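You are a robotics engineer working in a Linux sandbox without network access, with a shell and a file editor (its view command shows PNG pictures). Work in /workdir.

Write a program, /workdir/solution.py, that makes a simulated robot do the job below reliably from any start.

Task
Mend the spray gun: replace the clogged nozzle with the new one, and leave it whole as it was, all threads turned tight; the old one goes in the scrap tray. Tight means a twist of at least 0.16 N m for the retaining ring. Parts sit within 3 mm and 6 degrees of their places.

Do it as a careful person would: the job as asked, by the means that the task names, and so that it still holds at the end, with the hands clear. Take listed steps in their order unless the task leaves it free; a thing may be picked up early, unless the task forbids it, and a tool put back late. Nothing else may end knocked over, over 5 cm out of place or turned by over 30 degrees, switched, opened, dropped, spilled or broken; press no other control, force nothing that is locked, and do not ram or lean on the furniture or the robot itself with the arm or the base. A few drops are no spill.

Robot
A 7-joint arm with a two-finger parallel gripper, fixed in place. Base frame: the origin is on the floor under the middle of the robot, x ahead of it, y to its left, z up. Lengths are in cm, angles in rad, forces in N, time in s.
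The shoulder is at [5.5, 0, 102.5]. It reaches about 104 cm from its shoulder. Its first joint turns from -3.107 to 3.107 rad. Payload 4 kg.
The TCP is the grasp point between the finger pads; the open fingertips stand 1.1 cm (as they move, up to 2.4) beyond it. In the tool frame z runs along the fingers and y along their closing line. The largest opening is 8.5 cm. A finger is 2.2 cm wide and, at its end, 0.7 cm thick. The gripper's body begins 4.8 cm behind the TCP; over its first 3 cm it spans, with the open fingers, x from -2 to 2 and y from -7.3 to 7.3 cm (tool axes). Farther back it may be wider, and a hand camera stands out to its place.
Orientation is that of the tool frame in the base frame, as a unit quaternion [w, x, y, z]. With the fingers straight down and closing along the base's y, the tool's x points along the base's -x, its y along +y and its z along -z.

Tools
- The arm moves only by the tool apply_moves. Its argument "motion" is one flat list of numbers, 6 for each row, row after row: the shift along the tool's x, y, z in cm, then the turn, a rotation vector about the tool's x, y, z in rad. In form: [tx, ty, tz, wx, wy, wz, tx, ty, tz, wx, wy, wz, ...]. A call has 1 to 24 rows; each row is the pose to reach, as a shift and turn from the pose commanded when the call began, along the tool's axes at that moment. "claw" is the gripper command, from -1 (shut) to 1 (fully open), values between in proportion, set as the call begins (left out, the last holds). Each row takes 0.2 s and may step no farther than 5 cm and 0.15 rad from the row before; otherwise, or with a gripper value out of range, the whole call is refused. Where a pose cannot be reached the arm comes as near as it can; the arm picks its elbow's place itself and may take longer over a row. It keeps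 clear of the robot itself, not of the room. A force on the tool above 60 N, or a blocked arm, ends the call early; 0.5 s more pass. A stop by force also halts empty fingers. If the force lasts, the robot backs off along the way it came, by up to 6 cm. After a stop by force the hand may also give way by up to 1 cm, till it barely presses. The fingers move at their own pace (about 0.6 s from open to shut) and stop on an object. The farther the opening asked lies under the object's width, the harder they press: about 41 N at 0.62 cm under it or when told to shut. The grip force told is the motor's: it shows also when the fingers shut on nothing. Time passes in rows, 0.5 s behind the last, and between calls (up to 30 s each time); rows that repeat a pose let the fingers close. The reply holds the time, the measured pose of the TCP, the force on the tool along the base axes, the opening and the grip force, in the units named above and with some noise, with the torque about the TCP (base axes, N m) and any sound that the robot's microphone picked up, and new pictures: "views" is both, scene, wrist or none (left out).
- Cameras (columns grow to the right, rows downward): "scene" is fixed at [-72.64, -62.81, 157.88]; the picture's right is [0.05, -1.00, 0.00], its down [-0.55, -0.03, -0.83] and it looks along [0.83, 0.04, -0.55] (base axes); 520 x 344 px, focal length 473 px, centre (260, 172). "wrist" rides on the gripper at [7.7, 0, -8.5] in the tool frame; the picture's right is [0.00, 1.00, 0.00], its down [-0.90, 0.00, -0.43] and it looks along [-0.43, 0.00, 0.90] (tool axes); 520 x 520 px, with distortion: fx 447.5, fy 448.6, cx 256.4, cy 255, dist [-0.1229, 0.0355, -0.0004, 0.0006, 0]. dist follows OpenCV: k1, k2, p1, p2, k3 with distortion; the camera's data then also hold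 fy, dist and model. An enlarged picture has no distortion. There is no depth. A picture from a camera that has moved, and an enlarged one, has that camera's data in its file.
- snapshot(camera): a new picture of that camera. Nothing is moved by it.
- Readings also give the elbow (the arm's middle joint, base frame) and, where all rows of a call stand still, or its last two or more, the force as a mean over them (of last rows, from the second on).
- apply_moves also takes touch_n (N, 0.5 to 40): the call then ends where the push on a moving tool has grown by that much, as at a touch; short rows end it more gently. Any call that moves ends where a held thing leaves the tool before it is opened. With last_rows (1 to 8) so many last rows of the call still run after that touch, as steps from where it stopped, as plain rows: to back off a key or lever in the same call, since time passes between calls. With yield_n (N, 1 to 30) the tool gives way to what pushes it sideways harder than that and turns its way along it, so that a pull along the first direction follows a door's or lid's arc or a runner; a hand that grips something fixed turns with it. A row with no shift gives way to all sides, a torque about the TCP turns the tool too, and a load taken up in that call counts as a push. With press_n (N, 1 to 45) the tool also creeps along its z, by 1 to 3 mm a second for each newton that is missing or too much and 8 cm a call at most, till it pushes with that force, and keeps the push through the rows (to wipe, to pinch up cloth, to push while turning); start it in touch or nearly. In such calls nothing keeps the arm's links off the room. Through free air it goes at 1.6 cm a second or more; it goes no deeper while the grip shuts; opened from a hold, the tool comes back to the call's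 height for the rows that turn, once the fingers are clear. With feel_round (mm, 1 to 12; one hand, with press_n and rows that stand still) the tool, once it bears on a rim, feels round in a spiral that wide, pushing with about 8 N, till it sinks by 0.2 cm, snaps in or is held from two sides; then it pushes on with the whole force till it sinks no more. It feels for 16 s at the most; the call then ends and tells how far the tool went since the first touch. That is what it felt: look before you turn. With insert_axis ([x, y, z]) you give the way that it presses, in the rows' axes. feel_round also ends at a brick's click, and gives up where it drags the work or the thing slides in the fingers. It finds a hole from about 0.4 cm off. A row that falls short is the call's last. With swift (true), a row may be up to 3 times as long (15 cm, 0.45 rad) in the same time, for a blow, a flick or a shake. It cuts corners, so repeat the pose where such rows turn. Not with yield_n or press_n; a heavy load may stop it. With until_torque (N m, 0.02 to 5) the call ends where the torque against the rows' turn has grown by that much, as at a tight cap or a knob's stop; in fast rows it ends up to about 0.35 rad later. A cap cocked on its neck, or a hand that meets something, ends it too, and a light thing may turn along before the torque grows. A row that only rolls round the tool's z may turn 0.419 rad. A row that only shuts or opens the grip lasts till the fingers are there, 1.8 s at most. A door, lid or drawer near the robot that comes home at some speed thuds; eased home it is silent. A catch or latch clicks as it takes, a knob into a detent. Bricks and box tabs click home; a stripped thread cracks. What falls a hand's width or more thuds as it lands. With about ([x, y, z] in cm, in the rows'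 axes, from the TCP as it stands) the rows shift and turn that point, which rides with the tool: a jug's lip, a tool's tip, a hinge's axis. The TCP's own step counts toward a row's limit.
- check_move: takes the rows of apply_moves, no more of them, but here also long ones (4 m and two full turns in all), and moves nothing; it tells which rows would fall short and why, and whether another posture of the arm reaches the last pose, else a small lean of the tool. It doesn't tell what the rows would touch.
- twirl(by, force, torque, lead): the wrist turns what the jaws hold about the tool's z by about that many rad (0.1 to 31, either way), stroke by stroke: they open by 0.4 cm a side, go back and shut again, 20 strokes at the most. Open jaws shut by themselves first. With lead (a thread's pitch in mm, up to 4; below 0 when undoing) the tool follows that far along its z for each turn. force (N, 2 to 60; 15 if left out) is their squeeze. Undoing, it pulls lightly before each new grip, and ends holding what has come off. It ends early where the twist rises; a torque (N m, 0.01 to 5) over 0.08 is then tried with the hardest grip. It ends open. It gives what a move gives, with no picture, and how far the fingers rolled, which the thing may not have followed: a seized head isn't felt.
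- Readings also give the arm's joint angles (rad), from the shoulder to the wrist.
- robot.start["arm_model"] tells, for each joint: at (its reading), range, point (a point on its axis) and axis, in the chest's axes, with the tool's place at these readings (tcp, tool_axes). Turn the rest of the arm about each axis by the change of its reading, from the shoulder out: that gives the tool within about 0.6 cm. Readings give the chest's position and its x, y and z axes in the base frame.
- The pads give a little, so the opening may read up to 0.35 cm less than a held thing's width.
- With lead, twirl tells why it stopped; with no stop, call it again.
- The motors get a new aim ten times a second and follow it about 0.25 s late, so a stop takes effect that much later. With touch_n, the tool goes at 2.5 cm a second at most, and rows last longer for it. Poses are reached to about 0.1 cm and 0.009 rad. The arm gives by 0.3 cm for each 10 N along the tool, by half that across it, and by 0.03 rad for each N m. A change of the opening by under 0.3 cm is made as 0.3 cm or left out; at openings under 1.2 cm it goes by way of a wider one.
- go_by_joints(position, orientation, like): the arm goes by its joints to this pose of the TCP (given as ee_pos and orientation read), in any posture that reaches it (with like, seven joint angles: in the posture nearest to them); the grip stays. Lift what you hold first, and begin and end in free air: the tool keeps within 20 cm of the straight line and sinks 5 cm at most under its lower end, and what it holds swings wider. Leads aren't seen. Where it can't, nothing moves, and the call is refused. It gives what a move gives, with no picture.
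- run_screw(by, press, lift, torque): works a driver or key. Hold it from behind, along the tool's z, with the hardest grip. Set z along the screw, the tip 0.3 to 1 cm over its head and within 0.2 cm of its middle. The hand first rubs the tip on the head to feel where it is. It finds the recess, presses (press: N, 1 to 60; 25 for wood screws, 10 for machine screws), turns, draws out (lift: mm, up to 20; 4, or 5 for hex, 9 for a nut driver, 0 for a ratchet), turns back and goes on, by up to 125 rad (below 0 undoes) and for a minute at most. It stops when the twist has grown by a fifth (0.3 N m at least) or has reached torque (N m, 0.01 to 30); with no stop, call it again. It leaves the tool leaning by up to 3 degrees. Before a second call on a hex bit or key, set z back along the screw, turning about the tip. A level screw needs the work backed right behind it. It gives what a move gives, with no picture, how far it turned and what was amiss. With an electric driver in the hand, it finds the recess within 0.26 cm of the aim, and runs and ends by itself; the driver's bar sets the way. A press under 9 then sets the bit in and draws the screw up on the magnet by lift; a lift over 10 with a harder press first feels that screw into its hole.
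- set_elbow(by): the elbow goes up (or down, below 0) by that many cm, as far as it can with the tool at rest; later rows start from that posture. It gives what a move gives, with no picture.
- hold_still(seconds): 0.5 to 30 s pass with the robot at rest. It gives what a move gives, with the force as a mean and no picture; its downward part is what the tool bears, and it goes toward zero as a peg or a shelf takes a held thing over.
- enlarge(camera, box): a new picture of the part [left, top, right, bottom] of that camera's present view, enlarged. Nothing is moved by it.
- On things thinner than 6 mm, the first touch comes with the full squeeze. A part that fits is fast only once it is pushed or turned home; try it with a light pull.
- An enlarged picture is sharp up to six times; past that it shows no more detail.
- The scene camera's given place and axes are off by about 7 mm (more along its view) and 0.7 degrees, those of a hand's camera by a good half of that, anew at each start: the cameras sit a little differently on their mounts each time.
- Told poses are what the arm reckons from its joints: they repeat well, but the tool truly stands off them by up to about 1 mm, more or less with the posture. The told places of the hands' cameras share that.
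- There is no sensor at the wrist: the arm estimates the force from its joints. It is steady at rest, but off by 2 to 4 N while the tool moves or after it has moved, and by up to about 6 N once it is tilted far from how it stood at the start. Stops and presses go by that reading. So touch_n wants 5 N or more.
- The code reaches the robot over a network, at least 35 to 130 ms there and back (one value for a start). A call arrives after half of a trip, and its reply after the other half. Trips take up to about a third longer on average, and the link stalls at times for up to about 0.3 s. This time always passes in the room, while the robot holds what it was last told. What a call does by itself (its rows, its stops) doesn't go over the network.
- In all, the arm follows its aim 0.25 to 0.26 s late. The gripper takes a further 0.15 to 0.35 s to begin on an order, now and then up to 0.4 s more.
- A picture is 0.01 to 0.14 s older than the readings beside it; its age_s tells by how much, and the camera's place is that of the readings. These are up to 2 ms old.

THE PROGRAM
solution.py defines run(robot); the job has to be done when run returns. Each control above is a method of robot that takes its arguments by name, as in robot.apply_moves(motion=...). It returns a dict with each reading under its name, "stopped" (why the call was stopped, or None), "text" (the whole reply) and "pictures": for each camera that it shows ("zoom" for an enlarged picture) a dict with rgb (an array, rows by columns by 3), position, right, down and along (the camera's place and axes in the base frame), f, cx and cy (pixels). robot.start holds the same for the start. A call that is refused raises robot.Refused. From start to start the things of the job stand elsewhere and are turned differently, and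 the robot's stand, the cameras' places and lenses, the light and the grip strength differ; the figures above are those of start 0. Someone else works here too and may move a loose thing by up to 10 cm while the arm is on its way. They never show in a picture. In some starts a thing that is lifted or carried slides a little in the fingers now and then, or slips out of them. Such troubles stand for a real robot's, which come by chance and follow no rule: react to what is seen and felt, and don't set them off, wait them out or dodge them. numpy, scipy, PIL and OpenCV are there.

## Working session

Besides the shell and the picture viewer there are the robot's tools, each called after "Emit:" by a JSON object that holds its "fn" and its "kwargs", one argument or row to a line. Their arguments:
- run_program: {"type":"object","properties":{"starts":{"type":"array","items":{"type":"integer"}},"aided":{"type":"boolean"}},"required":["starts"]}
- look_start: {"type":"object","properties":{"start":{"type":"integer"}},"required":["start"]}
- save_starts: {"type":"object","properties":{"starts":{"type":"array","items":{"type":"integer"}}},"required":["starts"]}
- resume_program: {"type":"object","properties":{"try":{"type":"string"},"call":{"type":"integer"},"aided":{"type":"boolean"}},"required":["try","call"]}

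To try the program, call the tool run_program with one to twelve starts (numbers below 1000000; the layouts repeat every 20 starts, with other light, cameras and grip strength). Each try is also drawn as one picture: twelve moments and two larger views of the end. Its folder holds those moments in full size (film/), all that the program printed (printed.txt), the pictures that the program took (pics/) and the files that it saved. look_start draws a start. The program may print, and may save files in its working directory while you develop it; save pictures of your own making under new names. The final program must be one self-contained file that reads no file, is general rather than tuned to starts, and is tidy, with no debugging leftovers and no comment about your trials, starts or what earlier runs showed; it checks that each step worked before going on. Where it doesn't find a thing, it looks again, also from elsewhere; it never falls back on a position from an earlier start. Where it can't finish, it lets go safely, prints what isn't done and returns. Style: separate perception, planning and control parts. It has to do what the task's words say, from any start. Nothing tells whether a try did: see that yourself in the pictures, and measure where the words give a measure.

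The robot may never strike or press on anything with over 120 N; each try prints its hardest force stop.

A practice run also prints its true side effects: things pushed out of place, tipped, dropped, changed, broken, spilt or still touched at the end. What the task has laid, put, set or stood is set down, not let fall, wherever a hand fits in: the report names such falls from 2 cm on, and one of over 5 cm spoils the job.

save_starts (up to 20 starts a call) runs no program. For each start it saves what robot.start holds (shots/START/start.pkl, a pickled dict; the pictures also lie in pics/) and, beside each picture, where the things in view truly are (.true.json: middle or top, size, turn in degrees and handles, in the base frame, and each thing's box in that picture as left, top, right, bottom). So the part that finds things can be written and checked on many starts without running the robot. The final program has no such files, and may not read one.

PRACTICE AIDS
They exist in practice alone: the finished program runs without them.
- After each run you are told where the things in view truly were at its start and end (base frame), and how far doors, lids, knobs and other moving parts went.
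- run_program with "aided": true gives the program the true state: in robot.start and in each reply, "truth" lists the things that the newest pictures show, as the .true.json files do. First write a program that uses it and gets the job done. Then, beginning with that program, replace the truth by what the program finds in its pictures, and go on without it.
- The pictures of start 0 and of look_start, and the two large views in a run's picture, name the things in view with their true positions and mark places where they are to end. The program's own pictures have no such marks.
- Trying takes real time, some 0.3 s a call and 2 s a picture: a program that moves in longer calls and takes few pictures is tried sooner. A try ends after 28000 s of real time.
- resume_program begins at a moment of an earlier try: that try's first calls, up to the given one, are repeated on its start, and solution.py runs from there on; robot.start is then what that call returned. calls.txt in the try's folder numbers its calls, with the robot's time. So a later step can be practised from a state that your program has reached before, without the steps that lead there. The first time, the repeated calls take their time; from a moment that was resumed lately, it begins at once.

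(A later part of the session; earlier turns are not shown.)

View /workdir/w/scenes0.png

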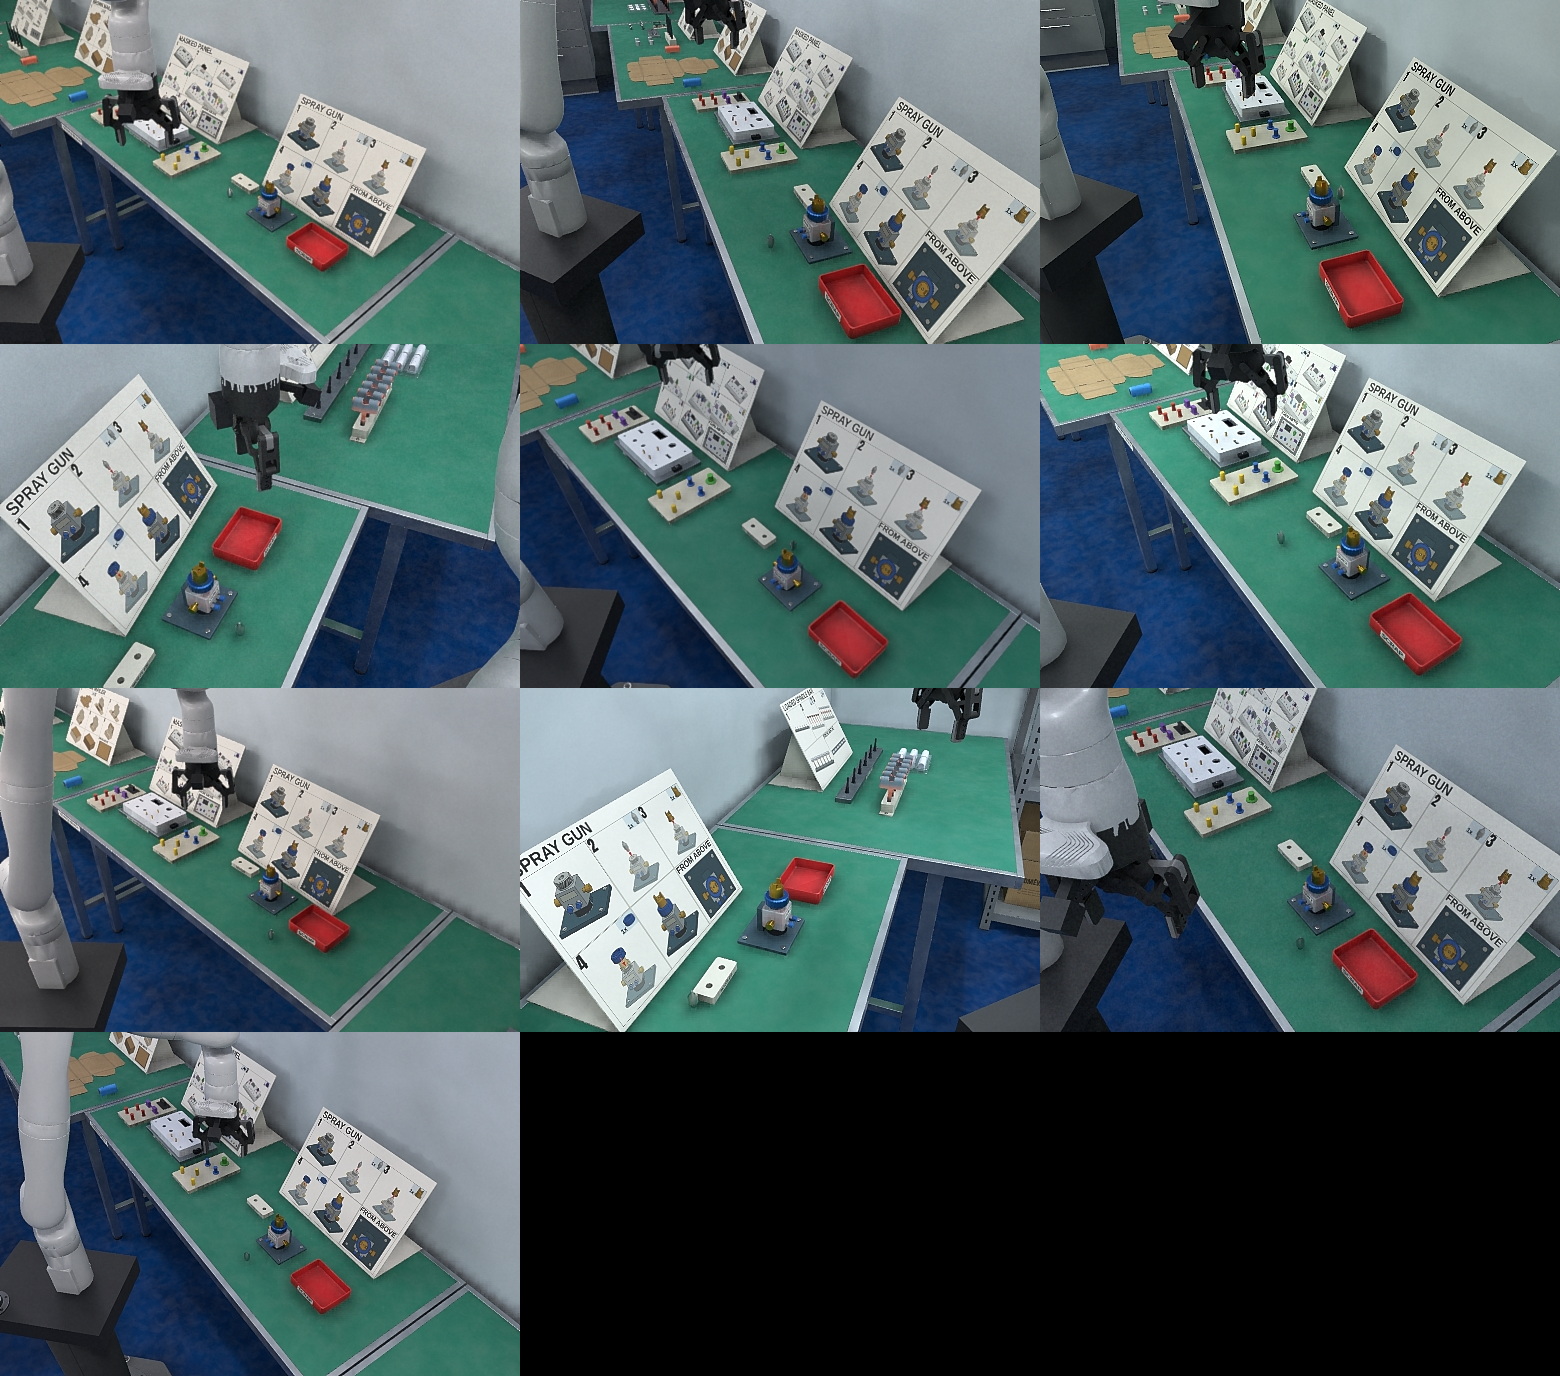

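View /workdir/w/scenes1.png

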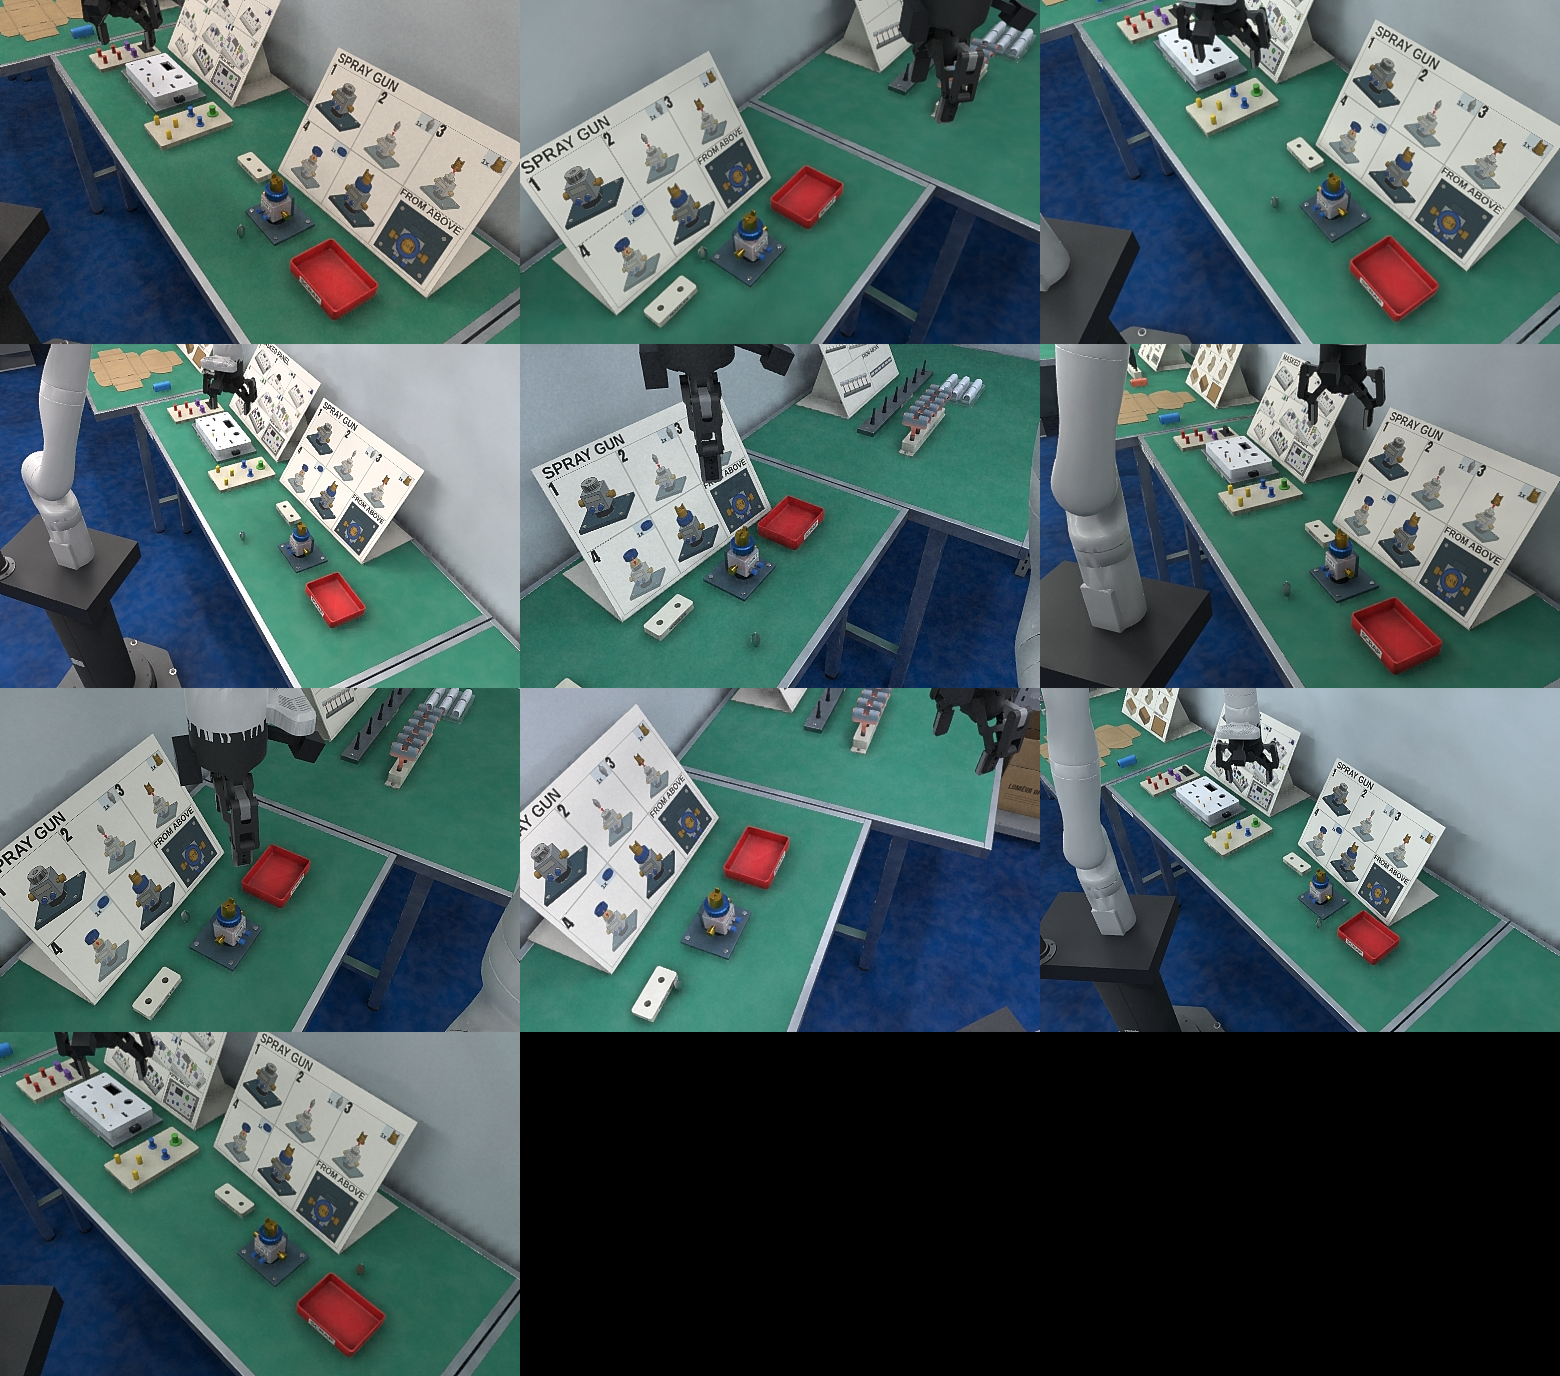

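```bash
cd /workdir; cat > w/base.py <<'EOF'
import numpy as np, cv2
from scipy.spatial.transform import Rotation as Rot

def rot_of(q):
    return Rot.from_quat([q[1], q[2], q[3], q[0]]).as_matrix()

def down(yaw, tilt=0.0):
    """Fingers down, tool x (camera side) pointing to yaw; tilt turns about tool y."""
    c, s = np.cos(yaw), np.sin(yaw)
    R = np.array([[c, s, 0], [s, -c, 0], [0, 0, -1.0]])
    return R @ Rot.from_rotvec([0, tilt, 0]).as_matrix()

class Arm:
    def __init__(s, robot):
        s.r = robot
        s.last = robot.start
        s.p = np.array(robot.start['ee_pos'], float)
        s.R = rot_of(robot.start['orientation'])
    def sync(s):
        s.p = np.array(s.last['ee_pos'], float)
        s.R = rot_of(s.last['orientation'])
    def go(s, p=None, R=None, step=4.0, astep=0.14, hold=0, **kw):
        p = s.p if p is None else np.array(p, float)
        R = s.R if R is None else R
        while True:
            d = s.R.T @ (p - s.p)
            w = Rot.from_matrix(s.R.T @ R).as_rotvec()
            n = max(1, int(np.ceil(max(np.linalg.norm(d) / step, np.linalg.norm(w) / astep))))
            m = min(n, 24 - hold)
            rows = [np.r_[d, w] * (i + 1) / n for i in range(m)]
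            if m == n: rows += [rows[-1]] * hold
            s.last = s.r.apply_moves(motion=[float(x) for x in np.ravel(rows)], **kw)
            if s.last['stopped']:
                s.sync()
                return s.last
            s.p = s.p + s.R @ rows[-1][:3]
            s.R = s.R @ Rot.from_rotvec(rows[-1][3:]).as_matrix()
            if m == n: return s.last
def truth(rep, name):
    for t in rep['truth'] if isinstance(rep['truth'], list) else rep['truth']['things']:
        if t['name'] == name: return t
def project(pic, P):
    d = np.asarray(P, float) - pic['position']
    x, y, z = d @ pic['right'], d @ pic['down'], d @ pic['along']
    x, y = x / z, y / z
    if 'dist' in pic:
        k1, k2, p1, p2, k3 = pic['dist']
        r2 = x * x + y * y
        k = 1 + k1 * r2 + k2 * r2 * r2 + k3 * r2 ** 3
        x, y = x * k + 2 * p1 * x * y + p2 * (r2 + 2 * x * x), y * k + p1 * (r2 + 2 * y * y) + 2 * p2 * x * y
    return np.stack([pic['cx'] + pic['f'] * x, pic['cy'] + pic.get('fy', pic['f']) * y], -1)
def zoom(robot, pic, cam, P, half):
    u, v = project(pic, P)
    return robot.enlarge(camera=cam, box=[int(u - half), int(v - half), int(u + half), int(v + half)])
EOF
cat w/base.py > solution.py; cat >> solution.py <<'EOF'
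def run(robot):
    a = Arm(robot)
    print(robot.start['truth'])
    g = np.array(truth(robot.start, 'retaining ring')['centre'])
    n = np.array(truth(robot.start, 'new nozzle')['centre'])
    r = robot.enlarge(camera='scene', box=[340,90,520,300])
    print(r['text'], {k:(v if k!='rgb' else v.shape) for k,v in r['pictures']['zoom'].items()})
    zoom(robot, robot.start['pictures']['scene'], 'scene', g, 40)
    yaw = np.radians(135)
    out = np.array([np.cos(yaw), np.sin(yaw), 0])
    r = a.go(g + out*12 + [0,0,22], down(yaw, -0.5), views='both')
    print(r['text'])
    r = robot.enlarge(camera='wrist', box=[0,130,260,390])
    r = robot.enlarge(camera='wrist', box=[260,130,520,390])
    r = a.go(g + [0,0,10], down(yaw), views='both')
    print(r['text'])
    zoom(robot, r['pictures']['wrist'], 'wrist', g, 100)
    r = a.go(g + out*-3+[0,0,10], down(yaw, 0.43), views='both')
    print(r['text'])
    zoom(robot, r['pictures']['wrist'], 'wrist', g, 100)
    r = a.go(g + out*4+[0,0,6], down(yaw, -0.5), views='both')
    print(r['text'])
    zoom(robot, r['pictures']['wrist'], 'wrist', g, 100)
    r = a.go(g + out*4+[0,0,12], down(yaw))
    r = a.go(n + [0,0,14], down(yaw), views='both')
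    r = a.go(n + out*2 + [0,0,5], down(yaw,-0.4), views='both')
    print(r['text'])
    zoom(robot, r['pictures']['wrist'], 'wrist', n, 70)
EOF
```

```text
(no output)
```

Emit:
{"fn": "run_program", "kwargs": {
  "starts": [1],
  "aided": true
}}

```text
start 1: the program ran to its end; ended at 17 s after 15 calls; force stops 0; side effects: none; picture: runs/003_start1/film.png
truly, at the start (base frame, cm): new nozzle middle [18.3, -46.1, 75.7], turned -67.0 degrees; air cap middle [23.3, -54.5, 84.4], turned -135.0 degrees; retaining ring middle [23.3, -54.5, 82.5], turned -135.0 degrees; scrap tray top [10.6, -67.2, 74.4], turned -135.0 degrees; masking cap middle [43.8, -24.1, 76.6], turned -135.0 degrees; masking cap middle [48.8, -24.1, 76.6], turned -135.0 degrees; masking cap middle [48.9, -19.0, 76.6], turned -135.0 degrees; medium masking plug middle [50.8, -29.8, 76.1], turned -135.0 degrees; medium masking plug middle [54.5, -26.1, 76.1], turned -135.0 degrees; large masking plug middle [56.2, -31.5, 76.1], turned -135.0 degrees
truly, at the end (base frame, cm): new nozzle middle [18.3, -46.1, 75.7], turned -67.0 degrees; air cap middle [23.3, -54.5, 84.4], turned -135.0 degrees; retaining ring middle [23.3, -54.5, 82.5], turned -135.0 degrees; scrap tray top [10.6, -67.2, 74.4], turned -135.0 degrees; scrap tray middle [10.6, -67.2, 75.5], turned -135.0 degrees; leaflet middle [28.8, -73.6, 87.3], turned -138.0 degrees; medium masking plug middle [50.8, -29.8, 76.1], turned -135.0 degrees; masking cap middle [48.8, -24.1, 76.6], turned -135.0 degrees; large masking plug middle [56.2, -31.5, 76.1], turned -135.0 degrees; medium masking plug middle [54.5, -26.1, 76.1], turned -135.0 degrees
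 'yaw': -135.0, 'tilt': 0, 'foot_top_z': [74.5, 77.8]}]
1.64 times; it has an f, cx and cy of its own {'position': array([-45.59, -77.15, 134.32]), 'right': array([ 0.4164, -0.9092,  0.    ]), 'down': array([-0.4758, -0.2179, -0.8521]), 'along': array([ 0.7747,  0.3549, -0.5233]), 'f': 704.2, 'cx': 94.1, 'cy': 134.3, 'age_s': 0.104, 'rgb': (344, 520, 3)}
time: 3.4
ee_pos: [15.01, -45.93, 104.47]
orientation: [0.227, 0.372, 0.895, -0.094]
ft_force: [0.3, 1.2, 0.7]
moment: [-0.07, 0.14, -0.08]
grip_width: 8.51
finger_force: 0.0
joint angles: [-0.817, 0.208, 0.963, 1.841, -0.7, 0.99, -1.845]
elbow: [11.69, -7.2, 143.5]
joints allow a turn about the tool's z of: [1.571, -5.061]
chest position: [0.01, -0.0, 102.49]
chest axes: [[1.0, 0.0, 0.0], [0.0, 1.0, 0.0], [0.0, 0.0, 1.0]]
time: 6.2
ee_pos: [23.3, -54.42, 92.48]
orientation: [0.001, 0.383, 0.924, 0.001]
ft_force: [1.3, -0.4, -0.3]
moment: [0.1, 0.16, 0.11]
grip_width: 8.51
finger_force: 0.0
joint angles: [-0.843, 0.833, 0.894, 1.229, -0.634, 1.36, -2.238]
elbow: [26.38, -24.0, 130.4]
joints allow a turn about the tool's z of: [1.047, -6.283]
chest position: [0.01, -0.0, 102.49]
chest axes: [[1.0, 0.0, 0.0], [0.0, 1.0, 0.0], [0.0, 0.0, 1.0]]
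time: 8.1
ee_pos: [25.24, -56.46, 92.48]
orientation: [-0.18, 0.374, 0.906, 0.075]
ft_force: [0.1, -2.5, -0.7]
moment: [0.26, -0.04, -0.05]
grip_width: 8.51
finger_force: 0.1
joint angles: [-1.094, 1.203, 0.616, 0.286, -0.377, 2.047, -2.606]
elbow: [23.5, -35.3, 117.31]
joints allow a turn about the tool's z of: [0.524, -5.76]
chest position: [0.01, -0.0, 102.49]
chest axes: [[1.0, 0.0, 0.0], [0.0, 1.0, 0.0], [0.0, 0.0, 1.0]]
time: 11.6
ee_pos: [20.41, -51.65, 88.28]
orientation: [0.245, 0.369, 0.891, -0.101]
ft_force: [2.4, 1.4, -0.2]
moment: [-0.14, 0.29, -0.19]
grip_width: 8.51
finger_force: 0.0
joint angles: [-1.339, 0.515, 0.215, 1.948, -1.082, 0.513, -1.499]
elbow: [10.22, -20.41, 139.09]
joints allow a turn about the tool's z of: [1.745, -6.283]
chest position: [0.01, -0.0, 102.49]
chest axes: [[1.0, 0.0, 0.0], [0.0, 1.0, 0.0], [0.0, 0.0, 1.0]]
time: 17.1
ee_pos: [17.03, -44.8, 80.2]
orientation: [0.2, 0.374, 0.902, -0.083]
ft_force: [2.7, 1.3, 0.7]
moment: [-0.05, 0.29, -0.22]
grip_width: 8.51
finger_force: 0.2
joint angles: [-1.662, 0.609, -0.187, 2.15, -1.251, 0.194, -1.187]
elbow: [3.29, -23.79, 137.1]
joints allow a turn about the tool's z of: [1.92, -6.283]
chest position: [0.01, -0.0, 102.49]
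chest axes: [[1.0, 0.0, 0.0], [0.0, 1.0, 0.0], [0.0, 0.0, 1.0]]
```

```bash
cd /workdir; ls -R runs/003_start1; cat runs/003_start1/calls.txt; cat > w/mont.py <<'EOF'
import sys
from PIL import Image, ImageDraw
def mont(files, out, cols=3, size=520):
    rows=(len(files)+cols-1)//cols
    W=Image.new('RGB',(size*cols,size*rows))
    d=ImageDraw.Draw(W)
    for i,f in enumerate(files):
        im=Image.open(f).convert('RGB')
        k=size/max(im.size)
        if abs(k-1)>1e-6: im=im.resize((int(im.width*k),int(im.height*k)),Image.LANCZOS)
        W.paste(im,((i%cols)*size,(i//cols)*size))
        d.text(((i%cols)*size+3,(i//cols)*size+3),'/'.join(f.split('/')[-3:]).replace('/pics',''),fill=(255,255,0))
    W.save(out)
if __name__=='__main__':
    mont(sys.argv[4:], sys.argv[1], int(sys.argv[2]), int(sys.argv[3]))
EOF
python3 w/mont.py w/m.png 3 520 $(ls runs/003_start1/pics/*.png | grep -v scene)
```

```text
runs/003_start1:
calls.txt
film
film.png
pics
printed.txt
solution.py

runs/003_start1/film:
00_0s.png
01_3s.png
02_3s.png
03_6s.png
04_8s.png
05_8s.png
06_12s.png
07_12s.png
08_15s.png
09_17s.png
10_17s.png
11_17s.png

runs/003_start1/pics:
000_scene.json
000_scene.png
000_wrist.json
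000_wrist.png
001_zoom.json
001_zoom.png
002_zoom.json
002_zoom.png
003_scene.json
003_scene.png
003_wrist.json
003_wrist.png
004_zoom.json
004_zoom.png
005_zoom.json
005_zoom.png
006_scene.json
006_scene.png
006_wrist.json
006_wrist.png
007_zoom.json
007_zoom.png
008_scene.json
008_scene.png
008_wrist.json
008_wrist.png
009_zoom.json
009_zoom.png
010_scene.json
010_scene.png
010_wrist.json
010_wrist.png
011_zoom.json
011_zoom.png
013_scene.json
013_scene.png
013_wrist.json
013_wrist.png
014_scene.json
014_scene.png
014_wrist.json
014_wrist.png
015_zoom.json
015_zoom.png
1 0.1 s enlarge
2 0.2 s enlarge
3 3.4 s apply_moves
4 3.6 s enlarge
5 3.7 s enlarge
6 6.2 s apply_moves
7 6.3 s enlarge
8 8.1 s apply_moves
9 8.2 s enlarge
10 11.6 s apply_moves
11 11.7 s enlarge
12 14.0 s apply_moves
13 15.0 s apply_moves
14 17.1 s apply_moves
15 17.2 s enlarge
```

View /workdir/w/m.png

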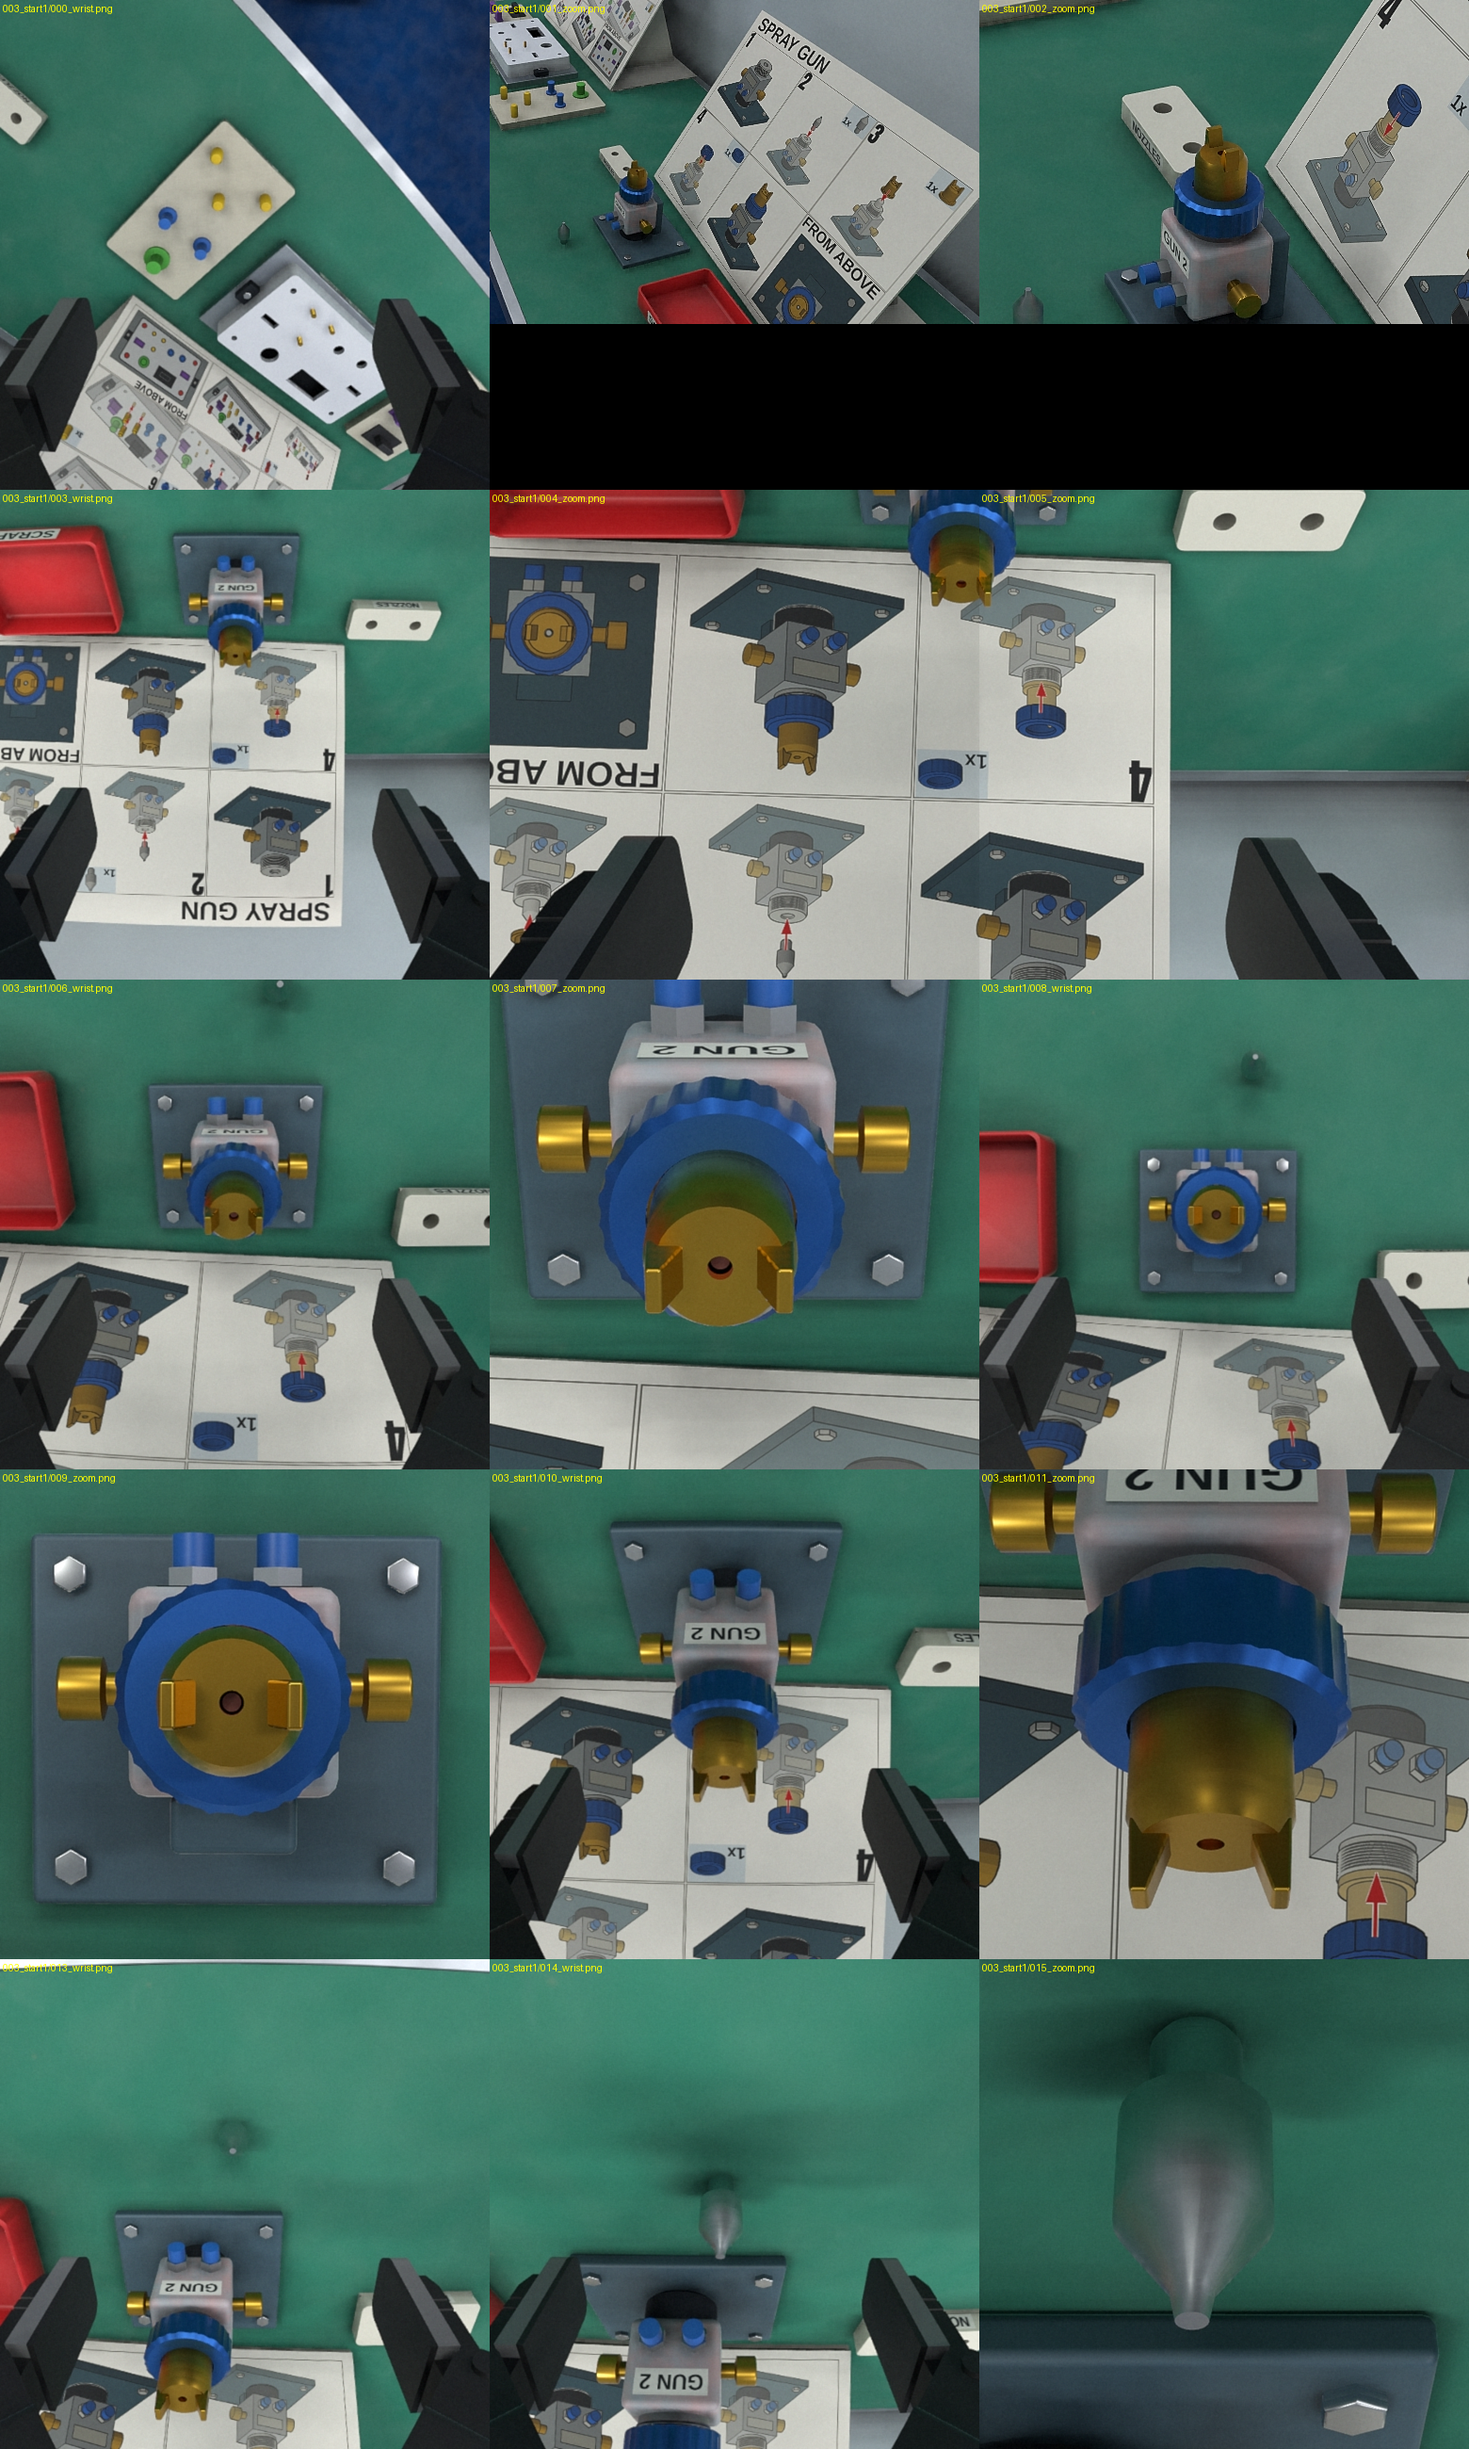

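```bash
cd /workdir; cat >> w/base.py <<'EOF'
def claw(w): return float(np.clip(w/8.5*2-1,-1,1))
def brief(tag, r):
    print(tag, '|', r['text'].split('joint angles')[0].replace('\n','; '), [l for l in r['text'].split('\n') if l.split(':')[0] not in ('time','ee_pos','orientation','ft_force','moment','grip_width','finger_force','elbow','chest position','chest axes')], r['stopped'])
def tr(r, names=('retaining ring','air cap','clogged nozzle','new nozzle')):
    for n in names:
        t = truth(r, n)
        if t: print('    ', n, t['centre'], t['yaw'], t['tilt'])
EOF
cat w/base.py > solution.py; cat >> solution.py <<'EOF'
def run(robot):
    a = Arm(robot)
    g = np.array(truth(robot.start, 'retaining ring')['centre']); g[2]=0
    yaw = np.radians(135)
    out = np.array([np.cos(yaw), np.sin(yaw), 0])
    r = a.go(g + [0,0,95], down(yaw), claw=claw(6.0))
    r = a.go(g + [0,0,83.9], down(yaw), step=2, views='both'); brief('at ring', r)
    r = a.go(hold=3, claw=claw(4.3), views='both'); brief('grip', r); tr(r)
    print(r.keys())
    for i in range(6):
        r = robot.twirl(by=-3.0, force=30, lead=-1.5); brief('twirl', r)
        print(r.keys())
        r = robot.snapshot(camera='wrist'); tr(r)
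EOF
```

```text
(no output)
```

Emit:
{"fn": "run_program", "kwargs": {
  "starts": [1],
  "aided": true
}}

```text
start 1: the program ran to its end; ended at 159 s after 15 calls; force stops 0; side effects: none; picture: runs/004_start1/film.png
truly, at the start (base frame, cm): new nozzle middle [18.3, -46.1, 75.7], turned -67.0 degrees; air cap middle [23.3, -54.5, 84.4], turned -135.0 degrees; retaining ring middle [23.3, -54.5, 82.5], turned -135.0 degrees; scrap tray top [10.6, -67.2, 74.4], turned -135.0 degrees; masking cap middle [43.8, -24.1, 76.6], turned -135.0 degrees; masking cap middle [48.8, -24.1, 76.6], turned -135.0 degrees; masking cap middle [48.9, -19.0, 76.6], turned -135.0 degrees; medium masking plug middle [50.8, -29.8, 76.1], turned -135.0 degrees; medium masking plug middle [54.5, -26.1, 76.1], turned -135.0 degrees; large masking plug middle [56.2, -31.5, 76.1], turned -135.0 degrees
truly, at the end (base frame, cm): new nozzle middle [18.3, -46.1, 75.7], turned -67.0 degrees; air cap middle [23.3, -54.5, 84.4], turned -135.0 degrees; retaining ring middle [23.3, -54.5, 82.9], turned 177.0 degrees; clogged nozzle middle [23.3, -54.5, 83.2], turned -135.0 degrees; scrap tray top [10.6, -67.2, 74.4], turned -135.0 degrees; leaflet middle [28.8, -73.6, 87.3], turned -138.0 degrees; scrap tray middle [10.6, -67.2, 75.5], turned -135.0 degrees; masking cap middle [43.8, -24.1, 76.6], turned -135.0 degrees; medium masking plug middle [50.8, -29.8, 76.1], turned -135.0 degrees; masking cap middle [48.8, -24.1, 76.6], turned -135.0 degrees; medium masking plug middle [54.5, -26.1, 76.1], turned -135.0 degrees; masking cap middle [48.9, -19.0, 76.6], turned -135.0 degrees
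 ring [23.3, -54.5, 82.7] 21.0 0
     air cap [23.3, -54.5, 84.4] -135.0 0
     new nozzle [18.3, -46.1, 75.7] -67.0 0
twirl | time: 96.3; ee_pos: [23.31, -54.6, 84.33]; orientation: [-0.01, 0.627, 0.779, -0.003]; ft_force: [0.9, -0.5, -0.4]; mean force: [0.87, -0.47, -0.5]; moment: [0.03, 0.14, -0.07]; grip_width: 6.71; finger_force: 0.1;  ['mean force: [0.87, -0.47, -0.5]', 'joint angles: [-1.534, 0.894, -0.562, 1.274, 0.494, 1.124, 2.712]', 'fingers rolled: -3.002', 'strokes: 2'] None
dict_keys(['stopped', 'text', 'time', 'ee_pos', 'orientation', 'ft_force', 'mean force', 'moment', 'grip_width', 'finger_force', 'joint angles', 'elbow', 'chest position', 'chest axes', 'fingers rolled', 'strokes', 'truth', 'pictures'])
     retaining ring [23.3, -54.5, 82.8] -167.0 0
     air cap [23.3, -54.5, 84.4] -135.0 0
     clogged nozzle [23.3, -54.5, 83.2] -135.0 0
     new nozzle [18.3, -46.1, 75.7] -67.0 0
twirl | time: 127.7; ee_pos: [23.31, -54.42, 84.42]; orientation: [-0.009, 0.68, 0.733, -0.007]; ft_force: [2.4, -0.5, -0.5]; mean force: [2.38, -0.51, -0.45]; moment: [0.05, 0.3, 0.01]; grip_width: 6.71; finger_force: 0.1;  ['mean force: [2.38, -0.51, -0.45]', 'joint angles: [-1.506, 0.871, -0.499, 1.29, 0.445, 1.1, 2.597]', 'fingers rolled: -3.002', 'strokes: 3'] None
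dict_keys(['stopped', 'text', 'time', 'ee_pos', 'orientation', 'ft_force', 'mean force', 'moment', 'grip_width', 'finger_force', 'joint angles', 'elbow', 'chest position', 'chest axes', 'fingers rolled', 'strokes', 'truth', 'pictures'])
     retaining ring [23.3, -54.5, 82.8] 5.0 0
     air cap [23.3, -54.5, 84.4] -135.0 0
     clogged nozzle [23.3, -54.5, 83.2] -135.0 0
     new nozzle [18.3, -46.1, 75.7] -67.0 0
twirl | time: 158.8; ee_pos: [23.28, -54.48, 84.56]; orientation: [-0.005, 0.728, 0.685, -0.006]; ft_force: [0.5, -0.5, 0.5]; mean force: [0.52, -0.48, 0.44]; moment: [0.07, 0.08, -0.03]; grip_width: 6.71; finger_force: 0.1;  ['mean force: [0.52, -0.48, 0.44]', 'joint angles: [-1.489, 0.855, -0.449, 1.297, 0.396, 1.08, 2.496]', 'fingers rolled: -3.002', 'strokes: 3'] None
dict_keys(['stopped', 'text', 'time', 'ee_pos', 'orientation', 'ft_force', 'mean force', 'moment', 'grip_width', 'finger_force', 'joint angles', 'elbow', 'chest position', 'chest axes', 'fingers rolled', 'strokes', 'truth', 'pictures'])
     retaining ring [23.3, -54.5, 82.9] 177.0 0
     air cap [23.3, -54.5, 84.4] -135.0 0
     clogged nozzle [23.3, -54.5, 83.2] -135.0 0
     new nozzle [18.3, -46.1, 75.7] -67.0 0
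```

```bash
cd /workdir; cat runs/004_start1/printed.txt | grep -v dict_keys | cut -c1-420
```

```text
at ring | time: 5.9; ee_pos: [23.3, -54.47, 83.92]; orientation: [-0.001, 0.381, 0.925, -0.001]; ft_force: [0.9, 1.6, 0.1]; moment: [-0.22, 0.08, 0.14]; grip_width: 6.05; finger_force: 0.1;  ['joint angles: [-0.904, 0.89, 0.707, 1.337, -0.59, 1.127, -2.244]', "joints allow a turn about the tool's z of: [1.047, -6.283]"] None
grip | time: 7.9; ee_pos: [23.25, -54.52, 83.94]; orientation: [-0.001, 0.381, 0.925, -0.001]; ft_force: [-0.9, -0.2, -0.4]; mean force: [-0.07, 0.48, -0.22]; moment: [-0.12, 0.12, 0.15]; grip_width: 4.51; finger_force: 18.1;  ['mean force: [-0.07, 0.48, -0.22]', 'joint angles: [-0.904, 0.89, 0.707, 1.337, -0.59, 1.127, -2.246]', "joints allow a turn about the tool's z of: [1.047, -6.283]"] None
     retaining ring [23.3, -54.5, 82.5] -135.0 0
     air cap [23.3, -54.5, 84.4] -135.0 0
     new nozzle [18.3, -46.1, 75.7] -67.0 0
twirl | time: 28.5; ee_pos: [23.24, -54.52, 84.03]; orientation: [0.001, 0.892, -0.453, 0.001]; ft_force: [1.4, 0.9, 0.4]; mean force: [1.44, 0.81, 0.4]; moment: [-0.15, 0.19, 0.03]; grip_width: 6.71; finger_force: 0.1;  ['mean force: [1.44, 0.81, 0.4]', 'joint angles: [-1.271, 0.808, -0.005, 1.318, 0.003, 1.014, 0.326]', 'fingers rolled: -3.002', 'strokes: 3'] None
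     retaining ring [23.3, -54.5, 82.5] 37.0 0
     air cap [23.3, -54.5, 84.4] -135.0 0
     new nozzle [18.3, -46.1, 75.7] -67.0 0
twirl | time: 52.3; ee_pos: [23.25, -54.54, 84.14]; orientation: [-0.001, 1.0, -0.016, 0.001]; ft_force: [1.9, -0.8, 0.4]; mean force: [1.93, -0.76, 0.44]; moment: [0.15, 0.25, -0.04]; grip_width: 6.69; finger_force: 0.1;  ['mean force: [1.93, -0.76, 0.44]', 'joint angles: [-1.368, 0.822, -0.19, 1.306, 0.161, 1.03, 1.122]', 'fingers rolled: -3.002', 'strokes: 3'] None
     retaining ring [23.3, -54.5, 82.6] -151.0 0
     air cap [23.3, -54.5, 84.4] -135.0 0
     new nozzle [18.3, -46.1, 75.7] -67.0 0
twirl | time: 75.8; ee_pos: [23.27, -54.53, 84.26]; orientation: [-0.005, 0.905, 0.425, 0.0]; ft_force: [-0.1, -1.7, -1.9]; mean force: [-0.07, -1.71, -1.94]; moment: [0.26, -0.18, -0.03]; grip_width: 6.71; finger_force: 0.1;  ['mean force: [-0.07, -1.71, -1.94]', 'joint angles: [-1.461, 0.852, -0.38, 1.288, 0.323, 1.072, 1.92]', 'fingers rolled: -3.002', 'strokes: 3'] None
     retaining ring [23.3, -54.5, 82.7] 21.0 0
     air cap [23.3, -54.5, 84.4] -135.0 0
     new nozzle [18.3, -46.1, 75.7] -67.0 0
twirl | time: 96.3; ee_pos: [23.31, -54.6, 84.33]; orientation: [-0.01, 0.627, 0.779, -0.003]; ft_force: [0.9, -0.5, -0.4]; mean force: [0.87, -0.47, -0.5]; moment: [0.03, 0.14, -0.07]; grip_width: 6.71; finger_force: 0.1;  ['mean force: [0.87, -0.47, -0.5]', 'joint angles: [-1.534, 0.894, -0.562, 1.274, 0.494, 1.124, 2.712]', 'fingers rolled: -3.002', 'strokes: 2'] None
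     retaining ring [23.3, -54.5, 82.8] -167.0 0
     air cap [23.3, -54.5, 84.4] -135.0 0
     clogged nozzle [23.3, -54.5, 83.2] -135.0 0
     new nozzle [18.3, -46.1, 75.7] -67.0 0
twirl | time: 127.7; ee_pos: [23.31, -54.42, 84.42]; orientation: [-0.009, 0.68, 0.733, -0.007]; ft_force: [2.4, -0.5, -0.5]; mean force: [2.38, -0.51, -0.45]; moment: [0.05, 0.3, 0.01]; grip_width: 6.71; finger_force: 0.1;  ['mean force: [2.38, -0.51, -0.45]', 'joint angles: [-1.506, 0.871, -0.499, 1.29, 0.445, 1.1, 2.597]', 'fingers rolled: -3.002', 'strokes: 3'] None
     retaining ring [23.3, -54.5, 82.8] 5.0 0
     air cap [23.3, -54.5, 84.4] -135.0 0
     clogged nozzle [23.3, -54.5, 83.2] -135.0 0
     new nozzle [18.3, -46.1, 75.7] -67.0 0
twirl | time: 158.8; ee_pos: [23.28, -54.48, 84.56]; orientation: [-0.005, 0.728, 0.685, -0.006]; ft_force: [0.5, -0.5, 0.5]; mean force: [0.52, -0.48, 0.44]; moment: [0.07, 0.08, -0.03]; grip_width: 6.71; finger_force: 0.1;  ['mean force: [0.52, -0.48, 0.44]', 'joint angles: [-1.489, 0.855, -0.449, 1.297, 0.396, 1.08, 2.496]', 'fingers rolled: -3.002', 'strokes: 3'] None
     retaining ring [23.3, -54.5, 82.9] 177.0 0
     air cap [23.3, -54.5, 84.4] -135.0 0
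     clogged nozzle [23.3, -54.5, 83.2] -135.0 0
     new nozzle [18.3, -46.1, 75.7] -67.0 0
```

View /workdir/runs/004_start1/film.png

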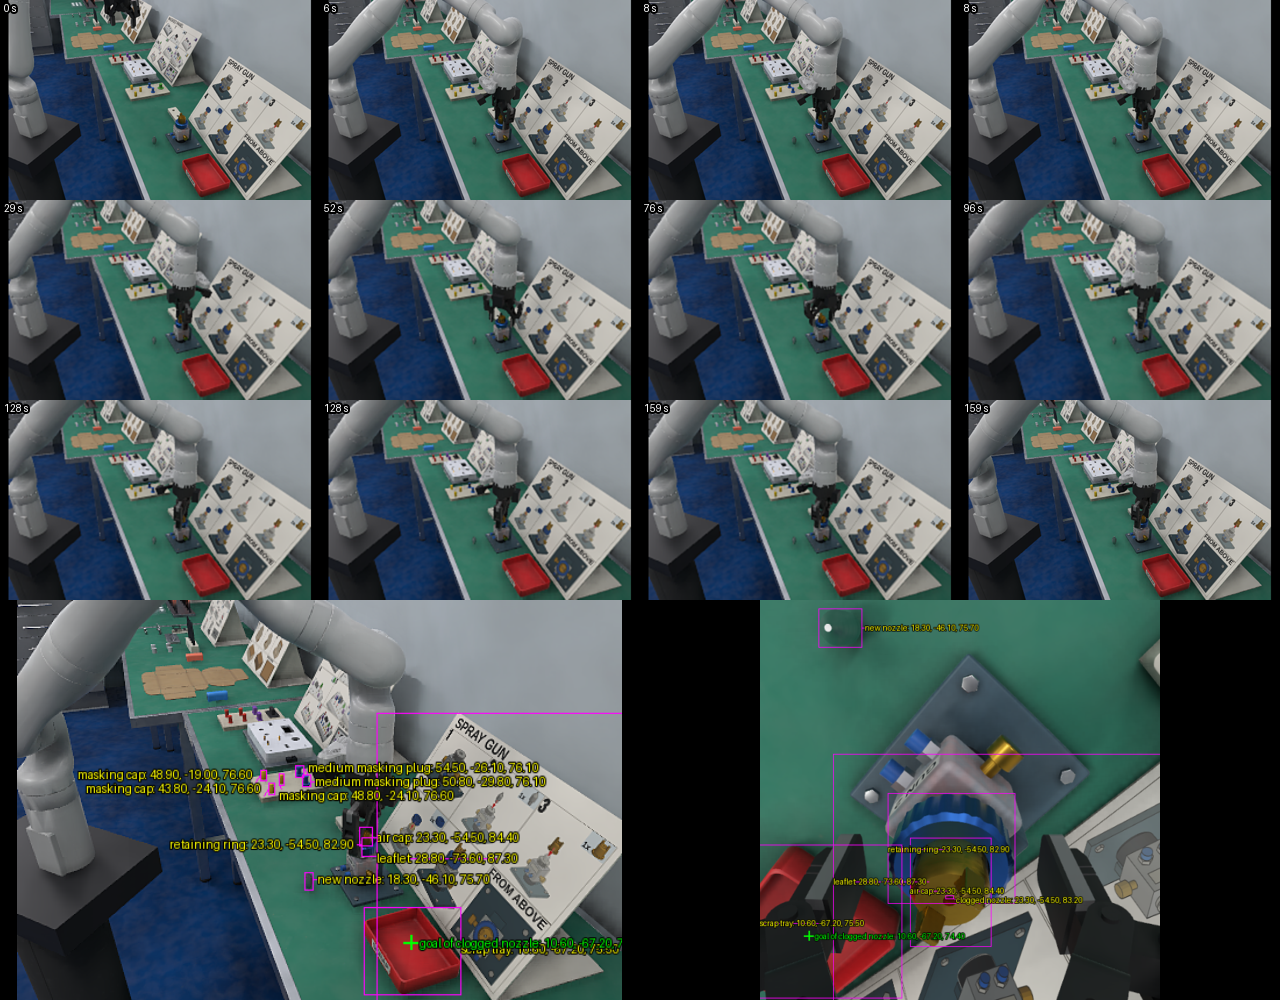

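```bash
cd /workdir; cat >> w/base.py <<'EOF'
def b(tag, r):
    f = r.get('mean force', r['ft_force'])
    print(f"{tag:10s} t={r['time']:.1f} p={r['ee_pos']} F={f} M={r['moment']} w={r['grip_width']} ff={r['finger_force']} q7={r['joint angles'][6]} q3={r['joint angles'][2]}", r['stopped'] or '', [(k,r[k]) for k in r if k not in ('stopped', 'text', 'time', 'ee_pos', 'orientation', 'ft_force', 'mean force', 'moment', 'grip_width', 'finger_force', 'joint angles', 'elbow', 'chest position', 'chest axes','truth','pictures',"joints allow a turn about the tool's z of")])
def roll(a, ang, dz=0, step=0.4, hold=0, **kw):
    """ang>0: clockwise from above. dz along tool z"""
    n = int(np.ceil(abs(ang)/step))
    rows = [[0,0,dz*(i+1)/n,0,0,ang*(i+1)/n] for i in range(n)]
    rows += [rows[-1]]*hold
    a.last = a.r.apply_moves(motion=[float(x) for x in np.ravel(rows)], **kw)
    if a.last['stopped']: a.sync()
    else:
        a.p = a.p + a.R@np.array([0,0,dz]); a.R = a.R@Rot.from_rotvec([0,0,ang]).as_matrix()
    return a.last
EOF
cat w/base.py > solution.py; cat >> solution.py <<'EOF'
def run(robot):
    a = Arm(robot)
    g = np.array(truth(robot.start, 'retaining ring')['centre']); g[2]=0
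    yaw = np.radians(150)
    r = a.go(g + [0,0,95], down(yaw), claw=claw(6.0))
    r = a.go(g + [0,0,83.9], down(yaw), step=2); b('at ring', r)
    S = np.pi
    for i in range(14):
        r = a.go(hold=1, claw=claw(4.1)); b('grip', r)
        r = roll(a, -S, -0.15*S/2/np.pi, hold=2); b('turn', r)
        f0 = r['mean force'][2]
        p = a.p.copy()
        if i>=4:
            r = a.go(p+[0,0,0.35], hold=3, views='wrist'); b('pull', r); tr(r, ['retaining ring'])
            if abs(r['mean force'][2]-f0) < 4:
                break
            r = a.go(p)
        r = a.go(claw=claw(5.6)); b('open', r)
        r = roll(a, S); b('back', r)
    r = a.go(a.p+[0,0,6], step=1, hold=2, views='both'); b('lift', r); tr(r)
EOF
```

```text
(no output)
```

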